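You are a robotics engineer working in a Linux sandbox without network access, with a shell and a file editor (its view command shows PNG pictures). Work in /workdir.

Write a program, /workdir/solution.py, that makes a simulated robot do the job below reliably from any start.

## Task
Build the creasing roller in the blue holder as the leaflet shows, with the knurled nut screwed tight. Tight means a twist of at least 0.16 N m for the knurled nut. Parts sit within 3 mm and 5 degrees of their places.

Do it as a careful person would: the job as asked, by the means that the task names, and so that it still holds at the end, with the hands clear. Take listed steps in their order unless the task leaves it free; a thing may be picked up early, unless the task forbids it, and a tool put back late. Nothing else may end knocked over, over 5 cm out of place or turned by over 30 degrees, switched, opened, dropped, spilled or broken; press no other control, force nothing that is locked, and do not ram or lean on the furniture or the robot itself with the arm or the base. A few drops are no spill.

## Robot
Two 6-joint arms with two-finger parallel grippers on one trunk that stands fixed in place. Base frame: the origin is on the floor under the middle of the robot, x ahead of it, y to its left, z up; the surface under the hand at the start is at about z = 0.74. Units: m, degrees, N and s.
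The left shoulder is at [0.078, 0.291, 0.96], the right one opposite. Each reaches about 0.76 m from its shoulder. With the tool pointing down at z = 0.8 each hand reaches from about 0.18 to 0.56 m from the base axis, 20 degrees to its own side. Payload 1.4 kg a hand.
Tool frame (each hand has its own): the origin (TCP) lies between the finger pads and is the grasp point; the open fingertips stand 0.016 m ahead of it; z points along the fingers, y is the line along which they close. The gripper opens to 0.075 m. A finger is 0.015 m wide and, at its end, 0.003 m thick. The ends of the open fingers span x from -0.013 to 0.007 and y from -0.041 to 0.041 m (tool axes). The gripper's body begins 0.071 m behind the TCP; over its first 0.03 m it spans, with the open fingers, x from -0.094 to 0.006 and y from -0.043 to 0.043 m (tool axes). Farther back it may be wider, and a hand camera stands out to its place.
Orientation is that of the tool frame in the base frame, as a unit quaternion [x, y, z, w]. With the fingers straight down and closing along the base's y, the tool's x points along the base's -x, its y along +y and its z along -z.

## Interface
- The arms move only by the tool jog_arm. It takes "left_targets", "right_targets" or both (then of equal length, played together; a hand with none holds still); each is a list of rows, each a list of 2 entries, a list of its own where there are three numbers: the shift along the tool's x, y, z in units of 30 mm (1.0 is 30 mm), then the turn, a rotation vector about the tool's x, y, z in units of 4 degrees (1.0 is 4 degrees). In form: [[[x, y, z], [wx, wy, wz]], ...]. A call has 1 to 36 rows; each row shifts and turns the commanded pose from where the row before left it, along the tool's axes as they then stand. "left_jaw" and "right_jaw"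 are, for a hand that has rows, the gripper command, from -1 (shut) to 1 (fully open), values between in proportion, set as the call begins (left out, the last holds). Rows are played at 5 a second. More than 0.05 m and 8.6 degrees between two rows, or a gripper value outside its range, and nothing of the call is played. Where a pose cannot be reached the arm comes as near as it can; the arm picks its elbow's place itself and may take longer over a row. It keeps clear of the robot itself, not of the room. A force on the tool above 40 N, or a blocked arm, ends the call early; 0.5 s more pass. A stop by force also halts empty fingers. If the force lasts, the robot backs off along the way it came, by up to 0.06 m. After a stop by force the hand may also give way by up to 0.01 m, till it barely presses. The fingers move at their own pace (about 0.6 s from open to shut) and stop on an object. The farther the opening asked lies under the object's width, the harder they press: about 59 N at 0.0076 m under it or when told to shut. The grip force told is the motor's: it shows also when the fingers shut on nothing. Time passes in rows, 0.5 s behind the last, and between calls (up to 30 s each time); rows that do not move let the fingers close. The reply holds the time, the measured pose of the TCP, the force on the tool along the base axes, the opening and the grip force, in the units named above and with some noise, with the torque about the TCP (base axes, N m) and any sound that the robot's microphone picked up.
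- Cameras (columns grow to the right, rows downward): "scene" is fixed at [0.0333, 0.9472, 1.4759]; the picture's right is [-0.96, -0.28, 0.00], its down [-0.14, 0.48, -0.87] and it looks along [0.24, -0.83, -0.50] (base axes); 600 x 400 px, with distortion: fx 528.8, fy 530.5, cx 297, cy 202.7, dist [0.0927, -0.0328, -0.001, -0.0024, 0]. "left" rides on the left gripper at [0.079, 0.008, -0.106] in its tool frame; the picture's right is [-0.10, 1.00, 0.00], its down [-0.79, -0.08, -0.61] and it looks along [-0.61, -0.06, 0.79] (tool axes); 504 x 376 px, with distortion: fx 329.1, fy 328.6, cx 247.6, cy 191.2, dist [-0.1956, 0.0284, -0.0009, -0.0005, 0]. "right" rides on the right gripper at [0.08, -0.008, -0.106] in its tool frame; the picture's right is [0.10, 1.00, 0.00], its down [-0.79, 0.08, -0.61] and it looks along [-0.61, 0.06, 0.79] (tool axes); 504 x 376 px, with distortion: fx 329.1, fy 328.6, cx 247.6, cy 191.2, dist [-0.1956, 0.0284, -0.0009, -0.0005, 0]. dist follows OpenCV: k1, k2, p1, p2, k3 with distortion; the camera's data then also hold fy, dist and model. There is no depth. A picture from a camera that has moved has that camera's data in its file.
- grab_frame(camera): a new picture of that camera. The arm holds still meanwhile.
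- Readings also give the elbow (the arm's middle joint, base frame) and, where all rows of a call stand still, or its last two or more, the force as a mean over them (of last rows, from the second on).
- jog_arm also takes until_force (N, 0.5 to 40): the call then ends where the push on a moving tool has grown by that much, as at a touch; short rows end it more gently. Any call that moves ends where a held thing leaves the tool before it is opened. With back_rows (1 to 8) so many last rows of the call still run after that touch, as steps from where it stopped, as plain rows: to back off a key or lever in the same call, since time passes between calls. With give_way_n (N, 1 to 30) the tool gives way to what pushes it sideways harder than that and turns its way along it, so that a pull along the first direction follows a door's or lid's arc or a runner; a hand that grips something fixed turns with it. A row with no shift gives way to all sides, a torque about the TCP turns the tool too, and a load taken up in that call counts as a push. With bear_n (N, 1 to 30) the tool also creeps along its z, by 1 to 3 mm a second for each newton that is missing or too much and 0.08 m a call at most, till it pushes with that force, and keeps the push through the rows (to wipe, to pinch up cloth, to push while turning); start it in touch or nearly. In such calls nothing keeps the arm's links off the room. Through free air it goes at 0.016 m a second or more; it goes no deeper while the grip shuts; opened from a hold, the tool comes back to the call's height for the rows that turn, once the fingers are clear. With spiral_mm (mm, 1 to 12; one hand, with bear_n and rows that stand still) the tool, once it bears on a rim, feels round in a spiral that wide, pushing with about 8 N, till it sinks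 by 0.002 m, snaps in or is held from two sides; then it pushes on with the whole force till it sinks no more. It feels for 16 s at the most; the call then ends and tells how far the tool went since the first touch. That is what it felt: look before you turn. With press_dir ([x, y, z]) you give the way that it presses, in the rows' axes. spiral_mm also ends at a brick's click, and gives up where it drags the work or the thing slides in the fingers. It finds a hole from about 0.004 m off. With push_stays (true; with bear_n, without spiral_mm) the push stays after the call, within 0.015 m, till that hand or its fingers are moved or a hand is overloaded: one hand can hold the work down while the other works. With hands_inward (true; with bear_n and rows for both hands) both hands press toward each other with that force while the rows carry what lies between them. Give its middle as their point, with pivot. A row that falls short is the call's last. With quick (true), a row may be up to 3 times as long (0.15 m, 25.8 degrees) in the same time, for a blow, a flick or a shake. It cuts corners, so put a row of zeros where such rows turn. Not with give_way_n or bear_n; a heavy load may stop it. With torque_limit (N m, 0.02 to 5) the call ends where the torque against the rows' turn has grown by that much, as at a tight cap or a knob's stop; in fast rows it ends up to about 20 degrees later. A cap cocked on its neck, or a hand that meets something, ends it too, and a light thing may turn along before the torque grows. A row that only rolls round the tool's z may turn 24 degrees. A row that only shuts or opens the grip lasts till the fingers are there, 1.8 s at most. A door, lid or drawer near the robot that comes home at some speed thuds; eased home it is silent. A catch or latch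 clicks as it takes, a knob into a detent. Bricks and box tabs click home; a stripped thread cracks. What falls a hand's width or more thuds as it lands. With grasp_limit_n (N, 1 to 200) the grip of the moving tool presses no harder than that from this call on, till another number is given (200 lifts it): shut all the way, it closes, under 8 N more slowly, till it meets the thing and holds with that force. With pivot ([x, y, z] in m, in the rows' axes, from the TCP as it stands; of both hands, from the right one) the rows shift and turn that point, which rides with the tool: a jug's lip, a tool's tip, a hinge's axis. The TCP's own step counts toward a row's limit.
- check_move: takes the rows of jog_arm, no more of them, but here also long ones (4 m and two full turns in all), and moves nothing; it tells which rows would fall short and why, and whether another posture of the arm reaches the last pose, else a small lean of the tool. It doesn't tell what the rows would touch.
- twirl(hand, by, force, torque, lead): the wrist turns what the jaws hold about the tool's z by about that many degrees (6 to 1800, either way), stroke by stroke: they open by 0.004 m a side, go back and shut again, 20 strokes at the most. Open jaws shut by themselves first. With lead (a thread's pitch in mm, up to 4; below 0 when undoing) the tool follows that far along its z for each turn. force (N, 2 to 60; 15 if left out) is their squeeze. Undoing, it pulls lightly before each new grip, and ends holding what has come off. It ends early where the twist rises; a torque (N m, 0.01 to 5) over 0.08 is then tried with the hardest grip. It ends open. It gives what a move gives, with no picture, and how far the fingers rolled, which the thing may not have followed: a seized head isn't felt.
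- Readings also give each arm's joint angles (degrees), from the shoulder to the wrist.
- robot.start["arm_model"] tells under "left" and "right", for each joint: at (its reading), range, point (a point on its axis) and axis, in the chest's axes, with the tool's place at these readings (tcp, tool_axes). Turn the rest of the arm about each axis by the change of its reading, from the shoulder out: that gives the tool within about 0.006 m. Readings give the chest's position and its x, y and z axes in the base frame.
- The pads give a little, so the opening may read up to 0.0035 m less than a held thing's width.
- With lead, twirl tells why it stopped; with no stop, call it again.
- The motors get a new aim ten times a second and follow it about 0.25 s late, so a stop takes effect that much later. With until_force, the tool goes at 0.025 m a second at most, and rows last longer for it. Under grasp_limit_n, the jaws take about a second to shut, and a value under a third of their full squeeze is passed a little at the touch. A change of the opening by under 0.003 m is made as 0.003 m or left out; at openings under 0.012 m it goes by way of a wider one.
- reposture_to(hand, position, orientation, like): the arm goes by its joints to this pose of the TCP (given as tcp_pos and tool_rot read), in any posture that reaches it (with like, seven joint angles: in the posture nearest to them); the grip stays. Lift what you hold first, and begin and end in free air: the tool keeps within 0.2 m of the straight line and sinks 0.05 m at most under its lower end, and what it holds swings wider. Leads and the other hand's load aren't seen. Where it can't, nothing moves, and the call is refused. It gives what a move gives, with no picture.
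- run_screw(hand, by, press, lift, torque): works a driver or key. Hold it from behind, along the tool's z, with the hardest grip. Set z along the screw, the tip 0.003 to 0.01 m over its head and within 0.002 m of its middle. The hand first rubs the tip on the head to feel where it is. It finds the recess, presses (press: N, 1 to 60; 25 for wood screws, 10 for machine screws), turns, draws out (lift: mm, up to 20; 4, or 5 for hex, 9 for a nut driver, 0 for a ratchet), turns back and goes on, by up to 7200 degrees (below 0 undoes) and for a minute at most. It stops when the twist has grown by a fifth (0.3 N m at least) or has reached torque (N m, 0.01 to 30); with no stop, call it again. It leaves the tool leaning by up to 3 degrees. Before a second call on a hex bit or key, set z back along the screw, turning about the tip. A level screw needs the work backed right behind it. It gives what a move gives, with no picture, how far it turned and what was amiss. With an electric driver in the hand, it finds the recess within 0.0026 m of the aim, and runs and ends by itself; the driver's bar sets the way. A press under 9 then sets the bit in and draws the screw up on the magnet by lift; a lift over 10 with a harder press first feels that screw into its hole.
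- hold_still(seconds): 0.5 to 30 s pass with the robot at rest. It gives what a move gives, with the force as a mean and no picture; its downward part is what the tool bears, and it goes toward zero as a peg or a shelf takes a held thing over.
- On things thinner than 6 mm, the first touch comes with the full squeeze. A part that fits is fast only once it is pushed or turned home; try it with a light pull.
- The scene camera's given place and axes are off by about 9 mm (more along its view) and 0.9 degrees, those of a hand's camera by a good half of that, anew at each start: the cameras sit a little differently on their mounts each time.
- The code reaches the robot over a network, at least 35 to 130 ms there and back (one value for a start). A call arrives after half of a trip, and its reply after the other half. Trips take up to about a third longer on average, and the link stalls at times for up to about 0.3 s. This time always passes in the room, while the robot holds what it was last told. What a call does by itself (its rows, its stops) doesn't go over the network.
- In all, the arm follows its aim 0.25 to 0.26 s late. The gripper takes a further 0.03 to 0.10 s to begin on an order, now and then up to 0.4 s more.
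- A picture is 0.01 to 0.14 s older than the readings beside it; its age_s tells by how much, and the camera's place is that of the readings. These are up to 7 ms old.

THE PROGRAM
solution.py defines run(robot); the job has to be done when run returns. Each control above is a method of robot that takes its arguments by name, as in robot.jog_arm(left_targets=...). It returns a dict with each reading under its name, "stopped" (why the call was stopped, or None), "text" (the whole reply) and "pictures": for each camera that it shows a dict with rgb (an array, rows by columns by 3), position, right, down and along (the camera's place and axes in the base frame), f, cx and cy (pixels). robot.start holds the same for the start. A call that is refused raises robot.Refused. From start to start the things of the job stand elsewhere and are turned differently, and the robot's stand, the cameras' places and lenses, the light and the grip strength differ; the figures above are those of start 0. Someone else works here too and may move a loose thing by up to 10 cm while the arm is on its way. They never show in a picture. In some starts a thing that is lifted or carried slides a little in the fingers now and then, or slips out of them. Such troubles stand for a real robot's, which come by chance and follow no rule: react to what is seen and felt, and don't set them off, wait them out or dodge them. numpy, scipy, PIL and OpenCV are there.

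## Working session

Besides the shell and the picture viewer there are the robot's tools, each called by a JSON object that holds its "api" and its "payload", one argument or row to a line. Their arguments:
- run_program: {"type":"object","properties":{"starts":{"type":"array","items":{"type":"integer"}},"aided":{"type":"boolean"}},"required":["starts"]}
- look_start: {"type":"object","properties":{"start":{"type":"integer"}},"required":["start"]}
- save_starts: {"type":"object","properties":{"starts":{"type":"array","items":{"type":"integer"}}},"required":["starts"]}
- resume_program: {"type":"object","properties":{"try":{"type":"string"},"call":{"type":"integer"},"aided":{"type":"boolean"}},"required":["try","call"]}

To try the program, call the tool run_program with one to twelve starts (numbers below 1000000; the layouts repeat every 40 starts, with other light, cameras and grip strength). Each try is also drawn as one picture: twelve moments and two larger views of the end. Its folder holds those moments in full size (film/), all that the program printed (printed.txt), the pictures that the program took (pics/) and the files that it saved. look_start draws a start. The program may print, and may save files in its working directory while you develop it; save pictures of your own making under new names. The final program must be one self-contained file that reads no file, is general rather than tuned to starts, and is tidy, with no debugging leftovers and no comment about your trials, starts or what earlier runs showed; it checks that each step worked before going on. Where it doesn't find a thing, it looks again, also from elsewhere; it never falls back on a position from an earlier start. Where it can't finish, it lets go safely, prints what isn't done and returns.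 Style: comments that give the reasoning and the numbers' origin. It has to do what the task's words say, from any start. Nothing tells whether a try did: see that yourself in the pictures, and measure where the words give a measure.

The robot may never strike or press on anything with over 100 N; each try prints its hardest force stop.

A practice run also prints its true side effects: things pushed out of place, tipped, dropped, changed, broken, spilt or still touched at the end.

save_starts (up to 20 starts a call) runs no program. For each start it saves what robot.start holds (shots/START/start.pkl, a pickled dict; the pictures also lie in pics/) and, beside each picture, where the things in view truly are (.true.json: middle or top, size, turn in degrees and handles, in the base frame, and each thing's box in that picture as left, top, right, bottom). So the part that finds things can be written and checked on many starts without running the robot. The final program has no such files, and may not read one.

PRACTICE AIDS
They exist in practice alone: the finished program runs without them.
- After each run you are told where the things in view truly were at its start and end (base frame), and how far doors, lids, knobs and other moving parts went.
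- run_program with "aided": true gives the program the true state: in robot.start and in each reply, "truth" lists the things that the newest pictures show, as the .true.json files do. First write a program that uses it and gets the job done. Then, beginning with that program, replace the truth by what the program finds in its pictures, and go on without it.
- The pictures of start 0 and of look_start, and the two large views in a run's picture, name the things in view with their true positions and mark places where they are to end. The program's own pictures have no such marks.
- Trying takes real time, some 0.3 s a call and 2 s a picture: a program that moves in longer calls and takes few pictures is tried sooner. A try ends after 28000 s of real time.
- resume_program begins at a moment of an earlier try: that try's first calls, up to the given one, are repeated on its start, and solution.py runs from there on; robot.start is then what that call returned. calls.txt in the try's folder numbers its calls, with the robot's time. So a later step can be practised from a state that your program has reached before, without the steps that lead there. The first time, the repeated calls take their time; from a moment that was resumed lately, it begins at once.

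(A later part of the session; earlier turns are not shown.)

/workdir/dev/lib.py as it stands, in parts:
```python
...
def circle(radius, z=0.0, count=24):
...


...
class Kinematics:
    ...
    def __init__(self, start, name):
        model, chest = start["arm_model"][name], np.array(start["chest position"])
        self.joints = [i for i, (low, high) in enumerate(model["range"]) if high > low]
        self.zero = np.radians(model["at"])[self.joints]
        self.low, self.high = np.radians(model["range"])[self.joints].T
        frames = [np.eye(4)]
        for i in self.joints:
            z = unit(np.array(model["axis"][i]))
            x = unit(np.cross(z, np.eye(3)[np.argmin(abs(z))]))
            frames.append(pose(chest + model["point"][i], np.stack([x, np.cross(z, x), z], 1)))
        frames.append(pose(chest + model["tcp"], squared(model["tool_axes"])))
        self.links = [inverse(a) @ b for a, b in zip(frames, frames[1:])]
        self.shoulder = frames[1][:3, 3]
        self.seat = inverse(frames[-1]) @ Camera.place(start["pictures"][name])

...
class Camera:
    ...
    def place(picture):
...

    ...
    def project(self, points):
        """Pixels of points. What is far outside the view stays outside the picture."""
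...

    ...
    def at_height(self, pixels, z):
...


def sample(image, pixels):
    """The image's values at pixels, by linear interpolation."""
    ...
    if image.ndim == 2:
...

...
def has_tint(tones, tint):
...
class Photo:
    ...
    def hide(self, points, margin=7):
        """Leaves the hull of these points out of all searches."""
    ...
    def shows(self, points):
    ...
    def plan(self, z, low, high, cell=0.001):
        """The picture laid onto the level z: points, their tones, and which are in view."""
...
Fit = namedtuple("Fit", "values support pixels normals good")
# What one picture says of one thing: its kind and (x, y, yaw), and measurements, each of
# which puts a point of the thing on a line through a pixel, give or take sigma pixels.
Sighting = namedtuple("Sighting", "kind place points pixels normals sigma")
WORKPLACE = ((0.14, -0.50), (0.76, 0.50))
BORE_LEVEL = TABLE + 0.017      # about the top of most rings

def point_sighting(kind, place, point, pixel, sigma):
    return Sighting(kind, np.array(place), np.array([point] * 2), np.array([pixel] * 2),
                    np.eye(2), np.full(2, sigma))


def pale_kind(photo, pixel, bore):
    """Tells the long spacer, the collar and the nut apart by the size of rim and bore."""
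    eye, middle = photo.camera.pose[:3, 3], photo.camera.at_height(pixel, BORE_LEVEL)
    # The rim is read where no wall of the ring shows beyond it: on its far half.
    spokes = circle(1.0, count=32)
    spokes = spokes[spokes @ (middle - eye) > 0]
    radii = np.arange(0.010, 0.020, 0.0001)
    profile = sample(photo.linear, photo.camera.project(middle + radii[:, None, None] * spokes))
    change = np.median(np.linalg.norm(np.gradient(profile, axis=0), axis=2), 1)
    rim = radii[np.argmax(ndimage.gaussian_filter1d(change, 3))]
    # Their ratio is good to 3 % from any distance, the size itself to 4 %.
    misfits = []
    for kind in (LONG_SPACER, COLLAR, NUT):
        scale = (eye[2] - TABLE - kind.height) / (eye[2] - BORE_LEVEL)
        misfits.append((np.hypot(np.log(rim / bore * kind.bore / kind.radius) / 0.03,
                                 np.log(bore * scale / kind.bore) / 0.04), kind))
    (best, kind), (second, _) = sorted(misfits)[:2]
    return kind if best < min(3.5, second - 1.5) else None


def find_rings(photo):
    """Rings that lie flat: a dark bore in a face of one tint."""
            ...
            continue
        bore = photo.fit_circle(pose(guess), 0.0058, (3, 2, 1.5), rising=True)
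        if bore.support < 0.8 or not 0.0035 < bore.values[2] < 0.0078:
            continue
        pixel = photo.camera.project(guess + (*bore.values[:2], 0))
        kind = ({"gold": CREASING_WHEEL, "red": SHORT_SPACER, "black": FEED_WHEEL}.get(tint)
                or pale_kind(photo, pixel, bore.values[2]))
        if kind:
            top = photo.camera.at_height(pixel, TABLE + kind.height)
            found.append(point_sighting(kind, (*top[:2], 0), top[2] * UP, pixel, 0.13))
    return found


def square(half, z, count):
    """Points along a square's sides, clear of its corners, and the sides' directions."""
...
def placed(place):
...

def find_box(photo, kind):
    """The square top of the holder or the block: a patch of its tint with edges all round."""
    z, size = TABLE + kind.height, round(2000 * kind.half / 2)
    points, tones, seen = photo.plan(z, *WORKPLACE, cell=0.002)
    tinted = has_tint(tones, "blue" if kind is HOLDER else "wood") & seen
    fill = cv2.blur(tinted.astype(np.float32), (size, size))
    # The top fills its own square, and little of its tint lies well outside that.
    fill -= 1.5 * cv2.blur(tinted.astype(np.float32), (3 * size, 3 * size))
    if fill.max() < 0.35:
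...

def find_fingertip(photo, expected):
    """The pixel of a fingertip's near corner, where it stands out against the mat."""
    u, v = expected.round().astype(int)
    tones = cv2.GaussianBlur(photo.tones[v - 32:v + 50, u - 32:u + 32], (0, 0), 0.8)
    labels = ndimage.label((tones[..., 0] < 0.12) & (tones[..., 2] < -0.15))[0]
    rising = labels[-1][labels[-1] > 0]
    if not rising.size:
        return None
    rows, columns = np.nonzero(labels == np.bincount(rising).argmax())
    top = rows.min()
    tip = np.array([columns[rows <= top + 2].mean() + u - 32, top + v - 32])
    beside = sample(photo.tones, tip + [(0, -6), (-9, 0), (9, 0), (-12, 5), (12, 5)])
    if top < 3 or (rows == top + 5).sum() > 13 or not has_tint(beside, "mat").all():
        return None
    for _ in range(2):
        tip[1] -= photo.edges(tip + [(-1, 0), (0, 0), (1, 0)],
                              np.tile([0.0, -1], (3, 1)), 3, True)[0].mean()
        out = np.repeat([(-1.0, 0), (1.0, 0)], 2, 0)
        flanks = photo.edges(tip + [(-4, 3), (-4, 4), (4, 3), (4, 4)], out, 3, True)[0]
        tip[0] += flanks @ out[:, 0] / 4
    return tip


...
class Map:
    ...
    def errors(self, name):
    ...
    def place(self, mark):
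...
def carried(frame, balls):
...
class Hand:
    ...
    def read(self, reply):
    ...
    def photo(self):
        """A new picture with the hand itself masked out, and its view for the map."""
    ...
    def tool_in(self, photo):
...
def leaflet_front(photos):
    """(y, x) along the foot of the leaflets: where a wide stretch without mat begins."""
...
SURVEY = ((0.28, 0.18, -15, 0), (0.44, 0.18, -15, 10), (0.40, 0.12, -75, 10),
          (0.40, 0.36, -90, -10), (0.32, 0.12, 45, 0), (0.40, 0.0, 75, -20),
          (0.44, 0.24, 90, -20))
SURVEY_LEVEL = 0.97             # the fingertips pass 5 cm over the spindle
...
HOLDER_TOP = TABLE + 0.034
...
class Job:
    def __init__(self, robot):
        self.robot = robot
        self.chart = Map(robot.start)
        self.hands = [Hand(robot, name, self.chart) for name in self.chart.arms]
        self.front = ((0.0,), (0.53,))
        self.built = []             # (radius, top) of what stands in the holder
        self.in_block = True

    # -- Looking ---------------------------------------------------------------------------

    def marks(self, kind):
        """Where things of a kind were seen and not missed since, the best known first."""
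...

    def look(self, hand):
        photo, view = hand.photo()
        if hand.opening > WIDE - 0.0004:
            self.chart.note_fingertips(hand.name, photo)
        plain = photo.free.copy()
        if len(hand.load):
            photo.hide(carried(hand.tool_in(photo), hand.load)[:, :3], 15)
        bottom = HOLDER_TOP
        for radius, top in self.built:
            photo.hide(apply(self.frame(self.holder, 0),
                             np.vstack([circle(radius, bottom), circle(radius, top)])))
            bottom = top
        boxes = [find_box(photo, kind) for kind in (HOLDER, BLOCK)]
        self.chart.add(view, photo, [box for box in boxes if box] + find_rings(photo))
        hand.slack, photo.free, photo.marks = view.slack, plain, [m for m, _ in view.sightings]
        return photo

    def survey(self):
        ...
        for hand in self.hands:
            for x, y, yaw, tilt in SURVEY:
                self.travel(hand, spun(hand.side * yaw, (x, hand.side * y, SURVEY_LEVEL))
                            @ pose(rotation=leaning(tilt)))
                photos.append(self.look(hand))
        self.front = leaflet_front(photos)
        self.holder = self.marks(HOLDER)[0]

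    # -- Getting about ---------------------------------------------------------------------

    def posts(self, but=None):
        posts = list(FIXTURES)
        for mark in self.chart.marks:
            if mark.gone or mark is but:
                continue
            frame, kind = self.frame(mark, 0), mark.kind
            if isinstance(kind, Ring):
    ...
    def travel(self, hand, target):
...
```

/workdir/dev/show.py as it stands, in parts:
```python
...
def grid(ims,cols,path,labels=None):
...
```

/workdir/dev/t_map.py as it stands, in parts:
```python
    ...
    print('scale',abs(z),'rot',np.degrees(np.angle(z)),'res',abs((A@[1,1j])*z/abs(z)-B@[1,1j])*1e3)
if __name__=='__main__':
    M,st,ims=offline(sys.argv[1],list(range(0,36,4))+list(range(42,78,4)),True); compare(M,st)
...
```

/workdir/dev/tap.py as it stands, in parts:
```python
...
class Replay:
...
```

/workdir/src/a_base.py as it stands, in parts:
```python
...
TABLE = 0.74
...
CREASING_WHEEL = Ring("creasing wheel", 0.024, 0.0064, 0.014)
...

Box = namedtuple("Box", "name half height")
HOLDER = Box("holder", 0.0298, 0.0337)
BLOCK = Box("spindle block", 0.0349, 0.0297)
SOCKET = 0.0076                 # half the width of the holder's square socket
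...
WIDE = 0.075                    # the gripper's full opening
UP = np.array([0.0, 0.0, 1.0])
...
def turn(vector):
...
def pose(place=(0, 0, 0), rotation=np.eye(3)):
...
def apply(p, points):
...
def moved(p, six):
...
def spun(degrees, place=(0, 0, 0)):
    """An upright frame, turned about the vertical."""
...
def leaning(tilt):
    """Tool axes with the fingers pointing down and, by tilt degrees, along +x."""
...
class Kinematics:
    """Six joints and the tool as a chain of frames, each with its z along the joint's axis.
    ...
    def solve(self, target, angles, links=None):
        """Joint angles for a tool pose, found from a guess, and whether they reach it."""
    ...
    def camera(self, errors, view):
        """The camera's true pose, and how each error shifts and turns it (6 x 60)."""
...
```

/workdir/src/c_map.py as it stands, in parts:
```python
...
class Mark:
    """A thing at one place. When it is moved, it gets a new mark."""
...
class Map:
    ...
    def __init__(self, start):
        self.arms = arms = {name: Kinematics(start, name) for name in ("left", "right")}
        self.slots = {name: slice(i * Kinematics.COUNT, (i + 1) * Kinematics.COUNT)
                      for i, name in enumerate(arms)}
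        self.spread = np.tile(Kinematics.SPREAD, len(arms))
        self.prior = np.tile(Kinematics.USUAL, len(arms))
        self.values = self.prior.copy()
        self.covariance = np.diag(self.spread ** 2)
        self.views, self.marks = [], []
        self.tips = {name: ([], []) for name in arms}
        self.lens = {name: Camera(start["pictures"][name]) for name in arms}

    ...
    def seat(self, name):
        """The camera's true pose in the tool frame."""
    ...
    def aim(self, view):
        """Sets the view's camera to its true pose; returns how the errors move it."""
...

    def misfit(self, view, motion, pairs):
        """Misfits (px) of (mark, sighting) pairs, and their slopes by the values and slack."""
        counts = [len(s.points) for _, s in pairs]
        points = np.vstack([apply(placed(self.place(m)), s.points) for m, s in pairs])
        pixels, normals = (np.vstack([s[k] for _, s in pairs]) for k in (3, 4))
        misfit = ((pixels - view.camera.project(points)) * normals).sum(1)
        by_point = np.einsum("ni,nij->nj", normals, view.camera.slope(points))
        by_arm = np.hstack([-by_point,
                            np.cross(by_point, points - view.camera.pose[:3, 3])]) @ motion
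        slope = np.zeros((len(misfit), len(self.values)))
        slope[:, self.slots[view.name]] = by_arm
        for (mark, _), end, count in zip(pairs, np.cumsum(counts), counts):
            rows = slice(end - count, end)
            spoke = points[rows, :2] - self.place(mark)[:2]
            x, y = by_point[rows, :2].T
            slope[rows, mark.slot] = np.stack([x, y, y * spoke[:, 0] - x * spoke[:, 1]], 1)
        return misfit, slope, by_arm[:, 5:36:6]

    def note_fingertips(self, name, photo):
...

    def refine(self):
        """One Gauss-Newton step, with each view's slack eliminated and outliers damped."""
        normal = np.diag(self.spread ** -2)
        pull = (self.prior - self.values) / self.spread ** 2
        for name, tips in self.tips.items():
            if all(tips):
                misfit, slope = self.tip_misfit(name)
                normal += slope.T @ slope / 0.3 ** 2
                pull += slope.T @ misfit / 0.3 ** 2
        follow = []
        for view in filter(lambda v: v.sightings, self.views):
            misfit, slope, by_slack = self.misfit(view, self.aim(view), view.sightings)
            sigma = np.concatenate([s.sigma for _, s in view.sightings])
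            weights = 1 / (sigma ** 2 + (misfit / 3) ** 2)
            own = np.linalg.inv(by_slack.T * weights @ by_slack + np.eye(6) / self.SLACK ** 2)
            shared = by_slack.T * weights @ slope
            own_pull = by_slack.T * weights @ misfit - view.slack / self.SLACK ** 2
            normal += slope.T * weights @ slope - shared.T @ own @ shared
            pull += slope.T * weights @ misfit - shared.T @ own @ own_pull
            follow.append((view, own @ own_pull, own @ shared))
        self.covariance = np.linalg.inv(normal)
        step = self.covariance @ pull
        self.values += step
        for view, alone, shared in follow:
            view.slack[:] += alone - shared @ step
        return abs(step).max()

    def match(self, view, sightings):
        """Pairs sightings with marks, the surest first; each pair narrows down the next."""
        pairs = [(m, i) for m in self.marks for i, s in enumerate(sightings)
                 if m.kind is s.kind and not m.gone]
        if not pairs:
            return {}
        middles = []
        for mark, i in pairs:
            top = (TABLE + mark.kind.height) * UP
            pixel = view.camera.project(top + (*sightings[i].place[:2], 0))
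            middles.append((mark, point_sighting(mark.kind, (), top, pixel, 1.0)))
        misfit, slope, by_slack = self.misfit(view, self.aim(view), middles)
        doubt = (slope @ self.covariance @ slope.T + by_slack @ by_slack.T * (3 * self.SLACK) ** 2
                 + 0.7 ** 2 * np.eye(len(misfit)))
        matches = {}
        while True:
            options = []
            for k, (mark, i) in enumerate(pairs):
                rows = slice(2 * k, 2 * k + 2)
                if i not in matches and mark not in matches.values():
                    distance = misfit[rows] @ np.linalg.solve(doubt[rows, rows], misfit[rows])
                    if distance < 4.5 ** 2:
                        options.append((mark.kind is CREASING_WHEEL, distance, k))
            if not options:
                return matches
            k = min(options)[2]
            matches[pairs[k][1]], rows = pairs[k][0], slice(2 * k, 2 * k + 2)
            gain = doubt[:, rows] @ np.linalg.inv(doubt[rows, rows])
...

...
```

View /workdir/v/a.png

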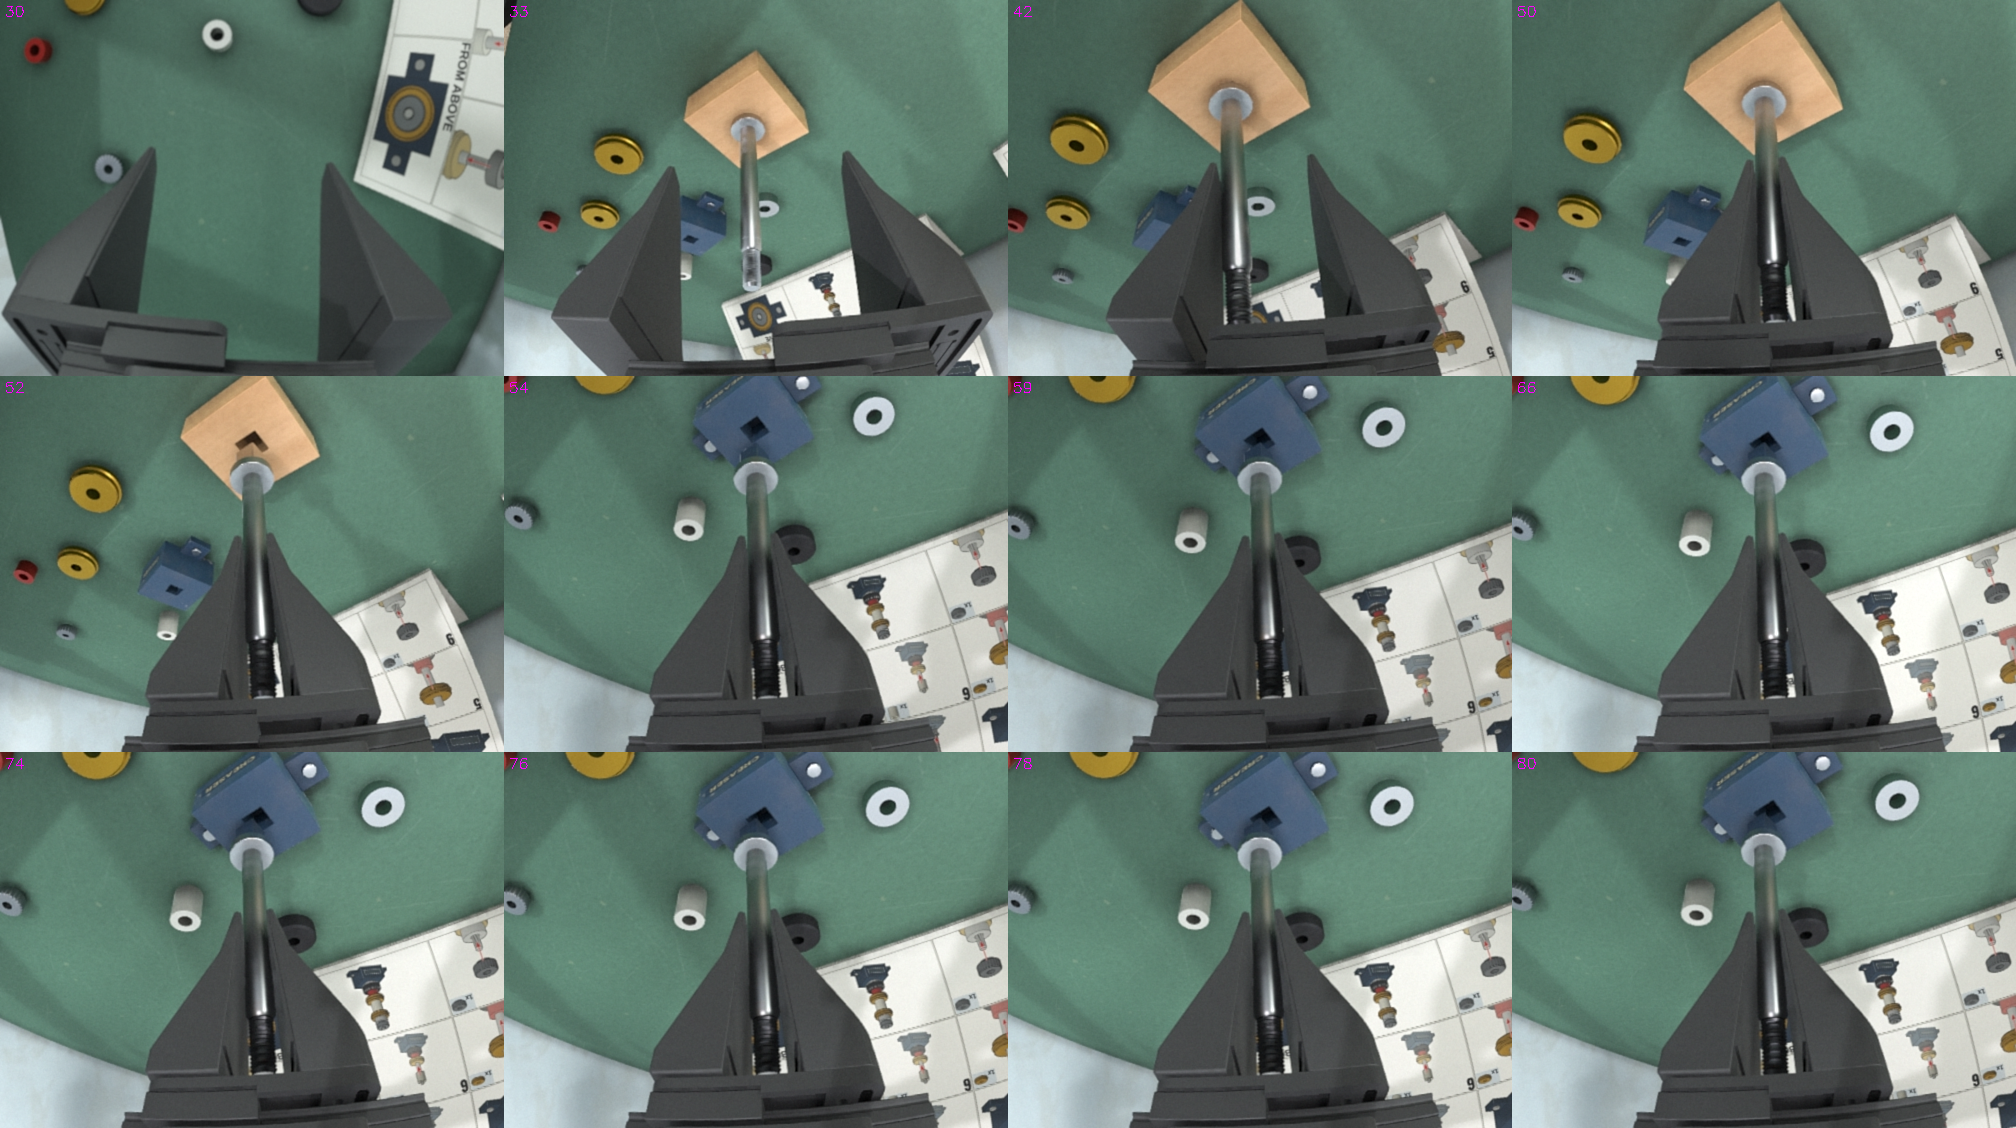

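```bash
cd /workdir/dev; cat > t_rep.py <<'EOF'
from lib import *
from tap import *
from show import grid
R=Replay(sys.argv[1]); J=Job(R); ims=[]
add=Map.add
def add2(self,view,photo,S):
    add(self,view,photo,S)
    print(len(R.log)-1,view.name,np.degrees(view.angles).round(),'age',R.log[-1][2]['pictures'][view.name]['age_s'],[(self.marks.index(m),s.kind.name[:5],s.place[:2].round(3).tolist()) for m,s in view.sightings],np.degrees(view.slack))
    im=R.log[-1][2]['pictures'][view.name]['rgb'].copy(); im[photo.free==0]//=2
    for m,s in view.sightings:
        for p in s.pixels: cv2.circle(im,tuple(p.round().astype(int)),1,(255,0,255),-1)
        cv2.putText(im,s.kind.name[:6]+str(self.marks.index(m)),tuple(s.pixels[0].round().astype(int)+5),0,0.45,(255,255,0),1)
    ims.append(im)
Map.add=add2
try: J.survey()
except End as e: print('end',e)
grid(ims[:12],4,'/workdir/v/a.png')
for h in J.chart.arms: print(np.degrees(J.chart.errors(h)[5:36:6]),J.chart.errors(h)[54:]*1e3)
EOF
python3 t_rep.py 008_start8; head -8 ../runs/008_start8/calls.txt
```

```text
3 left [ 27.   4. 102.  73.  90.  12.] age 0.099 [(0, 'holde', [0.374, -0.055]), (1, 'spind', [0.345, 0.12]), (2, 'creas', [0.267, 0.014]), (3, 'creas', [0.272, -0.099]), (4, 'long ', [0.407, -0.161])] [-0.  0.  0.  0. -0.  0.]
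5 left [18. 28. 70. 70. 91.  3.] age 0.088 [(0, 'holde', [0.37, -0.014]), (5, 'steel', [0.426, 0.032]), (6, 'feed ', [0.499, -0.096])] [-0.    0.   -0.01 -0.01  0.01  0.  ]
7 left [ 29.  25.  75.  72.  83. -57.] age 0.114 [(7, 'holde', [0.404, -0.052]), (8, 'creas', [0.285, -0.01]), (5, 'steel', [0.447, 0.027]), (9, 'long ', [0.457, -0.148])] [ 0.   -0.01 -0.02 -0.02 -0.   -0.  ]
9 left [  3.  14.  93.  73. 100. -97.] age 0.105 [] [0. 0. 0. 0. 0. 0.]
11 left [28. 13. 93. 74. 91. 63.] age 0.092 [(10, 'holde', [0.403, -0.042]), (11, 'steel', [0.448, 0.037])] [ 0.   -0.01 -0.01 -0.   -0.    0.  ]
13 left [30. 33. 71. 71. 72. 96.] age 0.107 [(12, 'holde', [0.387, -0.054]), (13, 'creas', [0.265, -0.006]), (14, 'steel', [0.432, 0.025]), (15, 'feed ', [0.528, -0.092])] [-0.    0.01  0.    0.    0.   -0.  ]
15 left [-5. 26. 80. 75. 71. 75.] age 0.102 [] [0. 0. 0. 0. 0. 0.]
18 right [ 27.   4. 103.  73.  90.  12.] age 0.101 [(16, 'short', [0.236, -0.149]), (13, 'creas', [0.278, 0.03]), (17, 'creas', [0.291, -0.09]), (18, 'knurl', [0.314, -0.275]), (19, 'long ', [0.433, -0.14]), (15, 'feed ', [0.535, -0.085])] [ 0.  0.  0.  0.  0. -0.]
20 right [17. 29. 68. 72. 88.  7.] age 0.111 [(12, 'holde', [0.387, -0.072]), (14, 'steel', [0.433, 0.003]), (19, 'long ', [0.434, -0.169]), (15, 'feed ', [0.527, -0.11])] [ 0.   -0.   -0.   -0.01 -0.01  0.  ]
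22 right [ 29.  26.  74.  70.  81. -44.] age 0.087 [(12, 'holde', [0.371, -0.052]), (13, 'creas', [0.254, 0.002]), (17, 'creas', [0.273, -0.112]), (14, 'steel', [0.421, 0.024]), (15, 'feed ', [0.511, -0.099])] [ 0.  0.  0.  0.  0. -0.]
24 right [  3.  15.  92.  70.  98. -85.] age 0.087 [(18, 'knurl', [0.298, -0.298]), (19, 'long ', [0.408, -0.158])] [ 0.   -0.   -0.01 -0.01 -0.    0.  ]
26 right [26. 13. 93. 71. 89. 73.] age 0.081 [(12, 'holde', [0.369, -0.051]), (18, 'knurl', [0.304, -0.295]), (14, 'steel', [0.419, 0.025]), (19, 'long ', [0.413, -0.154]), (15, 'feed ', [0.508, -0.098])] [-0.01 -0.    0.    0.01  0.01  0.01]
28 right [ 28.  32.  71.  68.  69. 106.] age 0.086 [(12, 'holde', [0.368, -0.052]), (16, 'short', [0.218, -0.17]), (13, 'creas', [0.253, 0.004]), (17, 'creas', [0.27, -0.11]), (19, 'long ', [0.412, -0.155]), (14, 'steel', [0.419, 0.024]), (15, 'feed ', [0.507, -0.1])] [ 0.02 -0.01 -0.02 -0.01 -0.   -0.03]
30 right [-6. 25. 83. 70. 68. 86.] age 0.084 [(16, 'short', [0.217, -0.172]), (18, 'knurl', [0.302, -0.296]), (19, 'long ', [0.411, -0.155])] [-0.01 -0.   -0.01 -0.01 -0.    0.01]
[ 2.44  0.    1.27 -0.48  1.76  8.7 ] [-5.17  0.23 -0.64 13.46  8.89  2.52]
[ 1.63 -0.1   0.01  2.77  1.28 -0.1 ] [ 4.07 -1.09  2.3  -4.74 -2.22 -3.61]
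1 2.0 s jog_arm
2 3.5 s jog_arm
3 3.6 s grab_frame
4 6.3 s jog_arm
5 6.5 s grab_frame
6 10.3 s jog_arm
7 10.4 s grab_frame
8 13.7 s jog_arm
```

View /workdir/v/a.png

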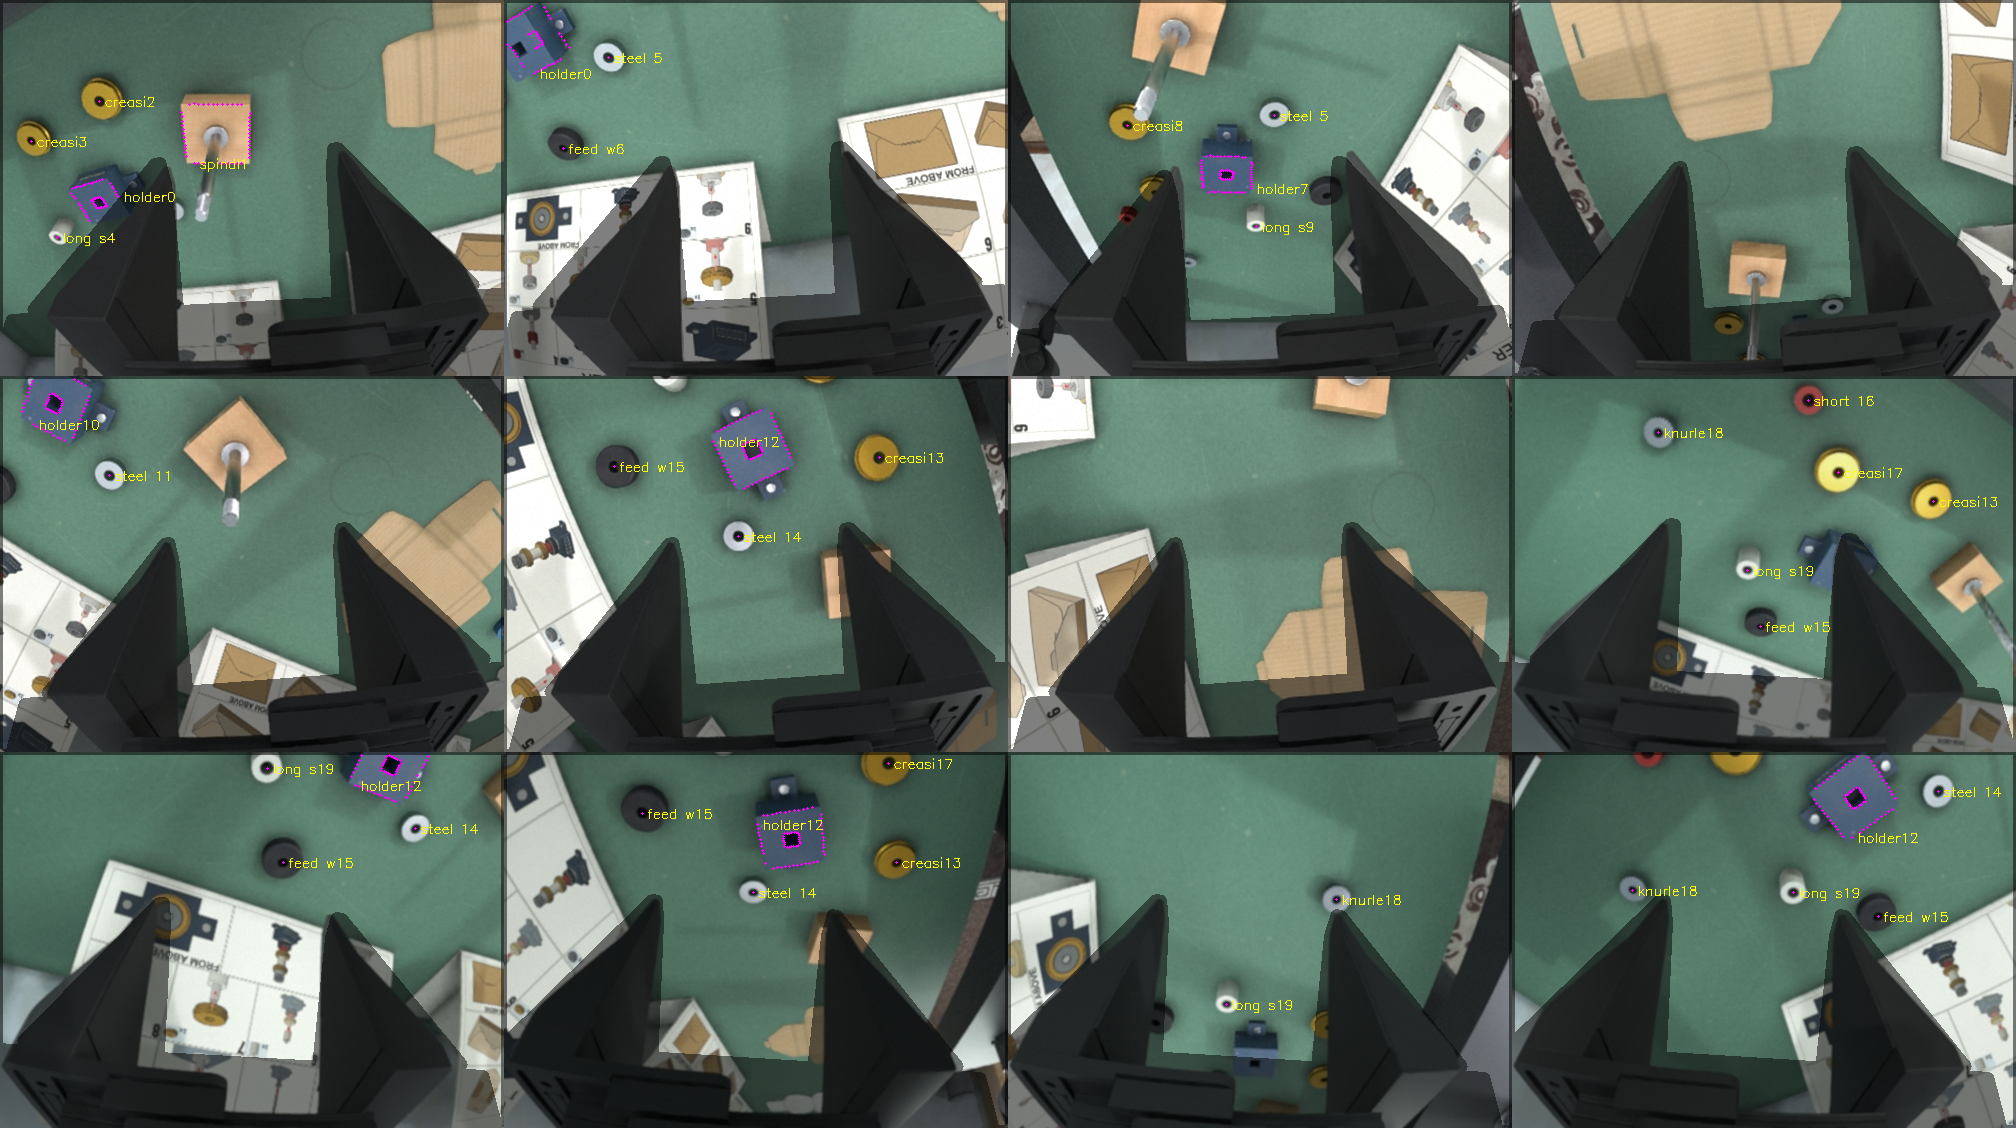

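```bash
cd /workdir/src; python3 - <<'EOF'
s=open('b_vision.py').read()
old=s[s.index("# What one picture says"):s.index("WORKPLACE =")]
s=s.replace(old,'''# What one picture says of one thing: its kind, the pixel of its top's middle, its yaw, and
# measurements that each put a point of it on a line through a pixel, within sigma pixels.
Sighting = namedtuple("Sighting", "kind middle yaw points pixels normals sigma")
''')
old=s[s.index("def point_sighting"):s.index("def pale_kind")]
s=s.replace(old,"")
s=s.replace('''            top = photo.camera.at_height(pixel, TABLE + kind.height)
            found.append(point_sighting(kind, (*top[:2], 0), top[2] * UP, pixel, 0.13))
''','''            found.append(Sighting(kind, pixel, 0.0, np.array([(TABLE + kind.height) * UP] * 2),
                                  np.array([pixel] * 2), np.eye(2), np.full(2, 0.13)))
''')
old=s[s.index("def find_box"):s.index("def find_fingertip")]
s=s.replace(old,'''def box_outline(kind):
    z = TABLE + kind.height
    parts = [square(kind.half, z, 12)] + [square(SOCKET, z, 6)] * (kind is HOLDER)
    return [np.vstack(both) for both in zip(*parts)]


def trace_box(photo, kind, place, known):
    """Fits the square top of the holder or the block, from a place that is nearly right."""
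    model, along = box_outline(kind)

    # The fourth value lets the outline grow: the camera's height may be off.
    def outline(v):
        return apply(placed(v), model * (1 + v[3], 1 + v[3], 1)), along @ turn(v[2] * UP).T

    fit = photo.fit(outline, (*place, 0), (0.005, 0.005, 0.1, 0.003 if known else 0.03),
                    (5, 2.5, 1.5))
    good, shown = fit.good, photo.shows(outline(fit.values)[0])
    sides = good[:48].reshape(4, 12).sum(1) >= 5
    if not (sides[::2].any() and sides[1::2].any()) or good.sum() < 0.7 * shown.sum():
        return None
    frame, z = placed(fit.values), TABLE + kind.height
    face = apply(frame, square(kind.half - 0.005, z, 6)[0])
    face = sample(photo.tones, photo.camera.project(face[photo.shows(face)]))
    if len(face) < 6 or has_tint(face, kind.tint).mean() < 0.7:
        return None
    if not known:
        # Without a place to go by, it must show nearly whole, with its socket or the spindle.
        middle = sample(photo.tones, photo.camera.project(apply(frame, circle(0.004, z))))
        odd = np.linalg.norm(middle - np.median(face, 0), axis=1).mean()
        if shown.mean() < 0.75 or sides.sum() < 3 or odd < 0.25 or abs(fit.values[3]) > 0.08:
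            return None
    return Sighting(kind, photo.camera.project(apply(frame, z * UP)), fit.values[2], model[good],
                    fit.pixels[good], fit.normals[good], np.full(good.sum(), 0.45))


def find_box(photo, kind):
    """Searches patches of the right tint for a square with edges all round and an odd middle."""
    z, size = TABLE + kind.height, round(1000 * kind.half)
    points, tones, seen = photo.plan(z, *WORKPLACE, cell=0.002)
    tinted = (has_tint(tones, kind.tint) & seen).astype(np.float32)
    # The top fills its own square, and little of its tint lies well outside that.
    fill = cv2.blur(tinted, (size, size)) - 1.5 * cv2.blur(tinted, (3 * size, 3 * size))
    peaks = np.argwhere((fill > 0.3) & (fill == cv2.dilate(fill, np.ones((size, size)))))
    for peak in sorted(map(tuple, peaks), key=lambda cell: -fill[cell])[:4]:
        spots, tones, seen = photo.plan(z, points[peak][:2] - 0.09, points[peak][:2] + 0.09)
        tinted = has_tint(tones, kind.tint) & seen
        if not tinted.any():
            continue
        rims = np.sqrt(sum(np.square(g).sum(2) for g in np.gradient(tones, axis=(0, 1))))
        rims = cv2.GaussianBlur(np.minimum(rims / 0.06, 1) * seen, (0, 0), 1.2)
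        odd = np.minimum(np.linalg.norm(tones - np.median(tones[tinted], 0), axis=2) / 0.4, 1)
        middles = np.mgrid[56:126:2, 56:126:2].reshape(2, -1).T
        best = (0, None)
        for yaw in np.radians(np.arange(-45, 45, 4)):
            score = 0
            for image, comb, weight in ((rims, box_outline(kind)[0], 1.0),
                                        (tinted, square(kind.half - 0.004, 0, 6)[0], 1.0),
                                        (odd * seen, circle(0.004, count=8), 0.5)):
                cells = middles[:, None] + (1000 * comb @ turn(yaw * UP).T)[:, :2].round().astype(int)
                score = score + weight * image[cells[..., 0], cells[..., 1]].mean(1)
            best = max(best, (score.max(), (*spots[tuple(middles[np.argmax(score)])][:2], yaw)))
        sighting = trace_box(photo, kind, best[1], known=False)
        if sighting:
            return sighting
    return None


''')
open('b_vision.py','w').write(s)
s=open('a_base.py').read()
s=s.replace('"name half height")','"name tint half height")').replace('Box("holder", ','Box("holder", "blue", ').replace('Box("spindle block", ','Box("spindle block", "wood", ')
open('a_base.py','w').write(s)

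s=open('c_map.py').read()
s=s.replace("        self.covariance = np.diag(self.spread ** 2)\n","")
s=s.replace('''    def misfit(self, view, motion, pairs):
        """Misfits (px) of (mark, sighting) pairs, and their slopes by the values and slack."""
''','''    def misfit(self, view):
        """The view's misfits (px), and their slopes by the values and by its slack."""
        motion, pairs = self.aim(view), view.sightings
''').replace("pixels, normals = (np.vstack([s[k] for _, s in pairs]) for k in (3, 4))","pixels = np.vstack([s.pixels for _, s in pairs])\n        normals = np.vstack([s.normals for _, s in pairs])")
s=s.replace('''    def refine(self):
        """One Gauss-Newton step, with each view's slack eliminated and outliers damped."""''','''    def refine(self, tolerance):
        """One Gauss-Newton step, with each view's slack eliminated.

        Misfits of more than about three times the tolerance (px) count for little.
        """''')
s=s.replace("self.misfit(view, self.aim(view), view.sightings)","self.misfit(view)").replace("weights = 1 / (sigma ** 2 + (misfit / 3) ** 2)","weights = 1 / sigma ** 2 / (1 + (misfit / 3) ** 2 / (sigma ** 2 + tolerance ** 2)) ** 2")
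s=s.replace('''        self.covariance = np.linalg.inv(normal)
        step = self.covariance @ pull
''','''        step = np.linalg.solve(normal, pull)
''').replace("        return abs(step).max()\n","")
s=s[:s.index("    def match(self")]+'''    def pair(self, view, sighting, reach):
        """Books a sighting on the nearest mark of its kind within reach, or on a new one."""
        place = view.camera.at_height(sighting.middle, TABLE + sighting.kind.height)[:2]
        near = [(np.linalg.norm(self.place(m)[:2] - place), m) for m in self.marks
                if m.kind is sighting.kind and not m.gone]
        distance, mark = min(near, key=lambda both: both[0], default=(np.inf, None))
        if distance >= reach:
            mark = Mark(sighting.kind, len(self.values))
            self.marks.append(mark)
            self.values = np.append(self.values, (*place, sighting.yaw))
            self.prior = np.append(self.prior, (*place, sighting.yaw))
            self.spread = np.append(self.spread, (0.1, 0.1, 1.0))
            # Two things cannot overlap, so whatever was marked here has been moved.
            for other in self.marks[:-1]:
                if other.kind is not HOLDER and np.linalg.norm(self.place(other)[:2] - place) < 0.024:
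                    other.gone = True
        # A square looks the same every quarter turn.
        quarters = round((sighting.yaw - self.place(mark)[2]) / (np.pi / 2))
        view.sightings.append(
            (mark, sighting._replace(points=apply(spun(90 * quarters), sighting.points))))
        mark.seen += 1

    def note_bare(self, view, photo):
        """Marks at which the picture shows bare mat are gone."""
        for mark in self.marks:
            spots = np.append(self.place(mark)[:2], TABLE + mark.kind.height) + circle(0.009)
            if (mark.kind is not HOLDER and all(mark is not m for m, _ in view.sightings)
                    and photo.shows(spots).all()
                    and has_tint(sample(photo.tones, photo.camera.project(spots)), "mat").mean() > 0.6):
                mark.gone = True

    def calibrate(self, shots, search):
        """The first fit, from (photo, view) pairs taken while the errors were unknown."""
        # The same thing may show centimetres apart at first, so only its kind tells which it
        # is; the two creasing wheels have to wait for the second round.
        self.views = [view for _, view in shots]
        for reach, tolerances in ((np.inf, (30, 30, 10, 3, 3, 1, 1)), (0.012, (3, 3, 1, 1)),
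                                  (0.003, (1, 0, 0))):
            count = len(self.arms) * Kinematics.COUNT
            self.values, self.prior, self.spread = (
                numbers[:count] for numbers in (self.values, self.prior, self.spread))
            self.marks = []
            for photo, view in shots:
                view.sightings.clear()
                self.aim(view)
                for sighting in search(photo):
                    if reach < 1 or sighting.kind is not CREASING_WHEEL:
                        self.pair(view, sighting, reach)
                if reach < 0.01:
                    self.note_bare(view, photo)
            for tolerance in tolerances:
                self.refine(tolerance)
        for view in self.views:
            self.aim(view)

    def add(self, view, photo, sightings):
        """Takes in a later picture. What won't fit its mark has been moved a little."""
        self.views.append(view)
        for sighting in sightings:
            self.pair(view, sighting, 0.015)
        for tolerance in (2, 0.5, 0):
            self.refine(tolerance)
        if sightings:
            ends = np.cumsum([len(s.points) for s in sightings])
            misfits = np.split(self.misfit(view)[0], ends[:-1])
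            for pair, sighting, misfit in zip(list(view.sightings), sightings, misfits):
                if np.sqrt(np.mean(misfit ** 2)) > 1.0:
                    view.sightings[:] = [other for other in view.sightings if other is not pair]
                    if sighting.kind is not HOLDER:
                        self.pair(view, sighting, 0)
        self.aim(view)
        self.note_bare(view, photo)
'''
open('c_map.py','w').write(s)

s=open('e_job.py').read()
old=s[s.index("    def look(self"):s.index("    # -- Getting about")]
s=s.replace(old,'''    def shoot(self, hand):
        photo, view = hand.photo()
        if hand.opening > WIDE - 0.0004:
            self.chart.note_fingertips(hand.name, photo)
        return photo, view

    def search(self, photo):
        boxes = []
        for kind in (HOLDER, BLOCK):
            known = self.marks(kind)[:1] if self.holder else []
            box = known and trace_box(photo, kind, self.chart.place(known[0]), known=True)
            if not box and not (known and kind is HOLDER):
                box = find_box(photo, kind)
            boxes += [box] if box else []
        return boxes + find_rings(photo)

    def look(self, hand):
        """Takes a picture and brings the map and the hand's own pose up to date with it."""
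        photo, view = self.shoot(hand)
        plain = photo.free.copy()
        if len(hand.load):
            photo.hide(carried(hand.tool_in(photo), hand.load)[:, :3], 15)
        bottom = HOLDER_TOP
        for radius, top in self.built:
            photo.hide(apply(self.frame(self.holder, 0),
                             np.vstack([circle(radius, bottom), circle(radius, top)])))
            bottom = top
        self.chart.add(view, photo, self.search(photo))
        hand.slack, photo.free, photo.sightings = view.slack, plain, view.sightings
        return photo

    def vantage(self, hand, place, yaw, tilt, level):
        """The tool's pose at a level from which a place shows just above the fingertips."""
        tool = spun(yaw, level * UP) @ pose(rotation=leaning(tilt))
        eye = tool @ self.chart.seat(hand.name)
        ray = eye[:3, :3] @ (0, -0.3, 1)
        hit = eye[:3, 3] + ray * (BORE_LEVEL - eye[2, 3]) / ray[2]
        return pose(np.append(place[:2] - hit[:2], 0)) @ tool

    def survey(self):
        shots = []
        for hand in self.hands:
            for x, y, yaw, tilt in SURVEY:
                self.travel(hand, spun(hand.side * yaw, (x, hand.side * y, SURVEY_LEVEL))
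                            @ pose(rotation=leaning(tilt)))
                shots.append(self.shoot(hand))
        self.chart.calibrate(shots, self.search)
        self.front = leaflet_front([photo for photo, _ in shots])
        self.holder = self.marks(HOLDER)[0]

''').replace("        self.in_block = True\n","        self.in_block = True\n        self.holder = None\n")
open('e_job.py','w').write(s)
EOF
../dev/build.sh; cd ../dev; cat > t_rep.py <<'EOF'
from lib import *
from tap import *
from show import grid
import time
def overlay(M,view,rgb):
    im=rgb.copy()
    for m,s in view.sightings:
        for p in s.pixels: cv2.circle(im,tuple(p.round().astype(int)),1,(255,0,255),-1)
        cv2.putText(im,s.kind.name[:6]+str(M.marks.index(m)),tuple(s.pixels[0].round().astype(int)+5),0,0.45,(255,255,0),1)
    return im
def compare(M,T):
    for k,m in enumerate(M.marks):
        c=[t for t in T or [] if t['name']==m.kind.name]; p=M.place(m); d=min([p[:2]-t['centre'][:2] for t in c],key=np.linalg.norm) if c else np.zeros(2)
        print(k,m.kind.name,m.seen,m.gone,p[:2]*1e3,round(np.degrees(p[2]),1),'err',d*1e3)
    for h in M.arms: print(h,np.degrees(M.errors(h)[5:36:6]),M.errors(h)[54:]*1e3,[len(t) for t in M.tips[h]])
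if __name__=='__main__':
    R=Replay(sys.argv[1]); J=Job(R); t=time.time()
    try: J.survey()
    except End as e: print('end',e)
    print(time.time()-t)
    pics=[r['pictures'][k['camera']]['rgb'] for n,k,r in R.log if n=='grab_frame']
    grid([overlay(J.chart,v,p) for v,p in zip(J.chart.views,pics)][:16],4,'/workdir/v/a.png')
    compare(J.chart,R.start.get('truth'))
EOF
python3 t_rep.py 008_start8
```

```text
20.64665126800537
0 holder 7 False [375.46 -55.87] -0.5 err [0. 0.]
1 spindle block 4 False [332.6  117.22] -17.1 err [-10.4   -4.78]
2 creasing wheel 6 False [262.24   3.89] 0.0 err [-10.76  -5.11]
3 creasing wheel 4 False [ 276.   -110.56] 0.0 err [-12.    -5.56]
4 long spacer 8 False [ 415.87 -159.95] 0.0 err [-12.13  -6.95]
5 steel collar 8 False [428.84  17.66] 0.0 err [-10.16  -6.34]
6 feed wheel 8 False [ 512.75 -108.45] 0.0 err [-11.25  -7.45]
7 short spacer 3 False [ 221.39 -168.39] 0.0 err [-12.61  -4.39]
8 knurled nut 4 False [ 300.89 -295.97] 0.0 err [-14.11  -5.97]
left [ 0.11 -0.05 -0.07  1.3  -1.55  4.22] [-4.05 -1.08 -0.91  4.25  1.42  2.72] [5, 5]
right [-0.26 -0.21  0.03  2.86  1.26 -0.06] [ 4.11 -1.    2.32 -4.06 -2.49 -3.65] [6, 4]
```

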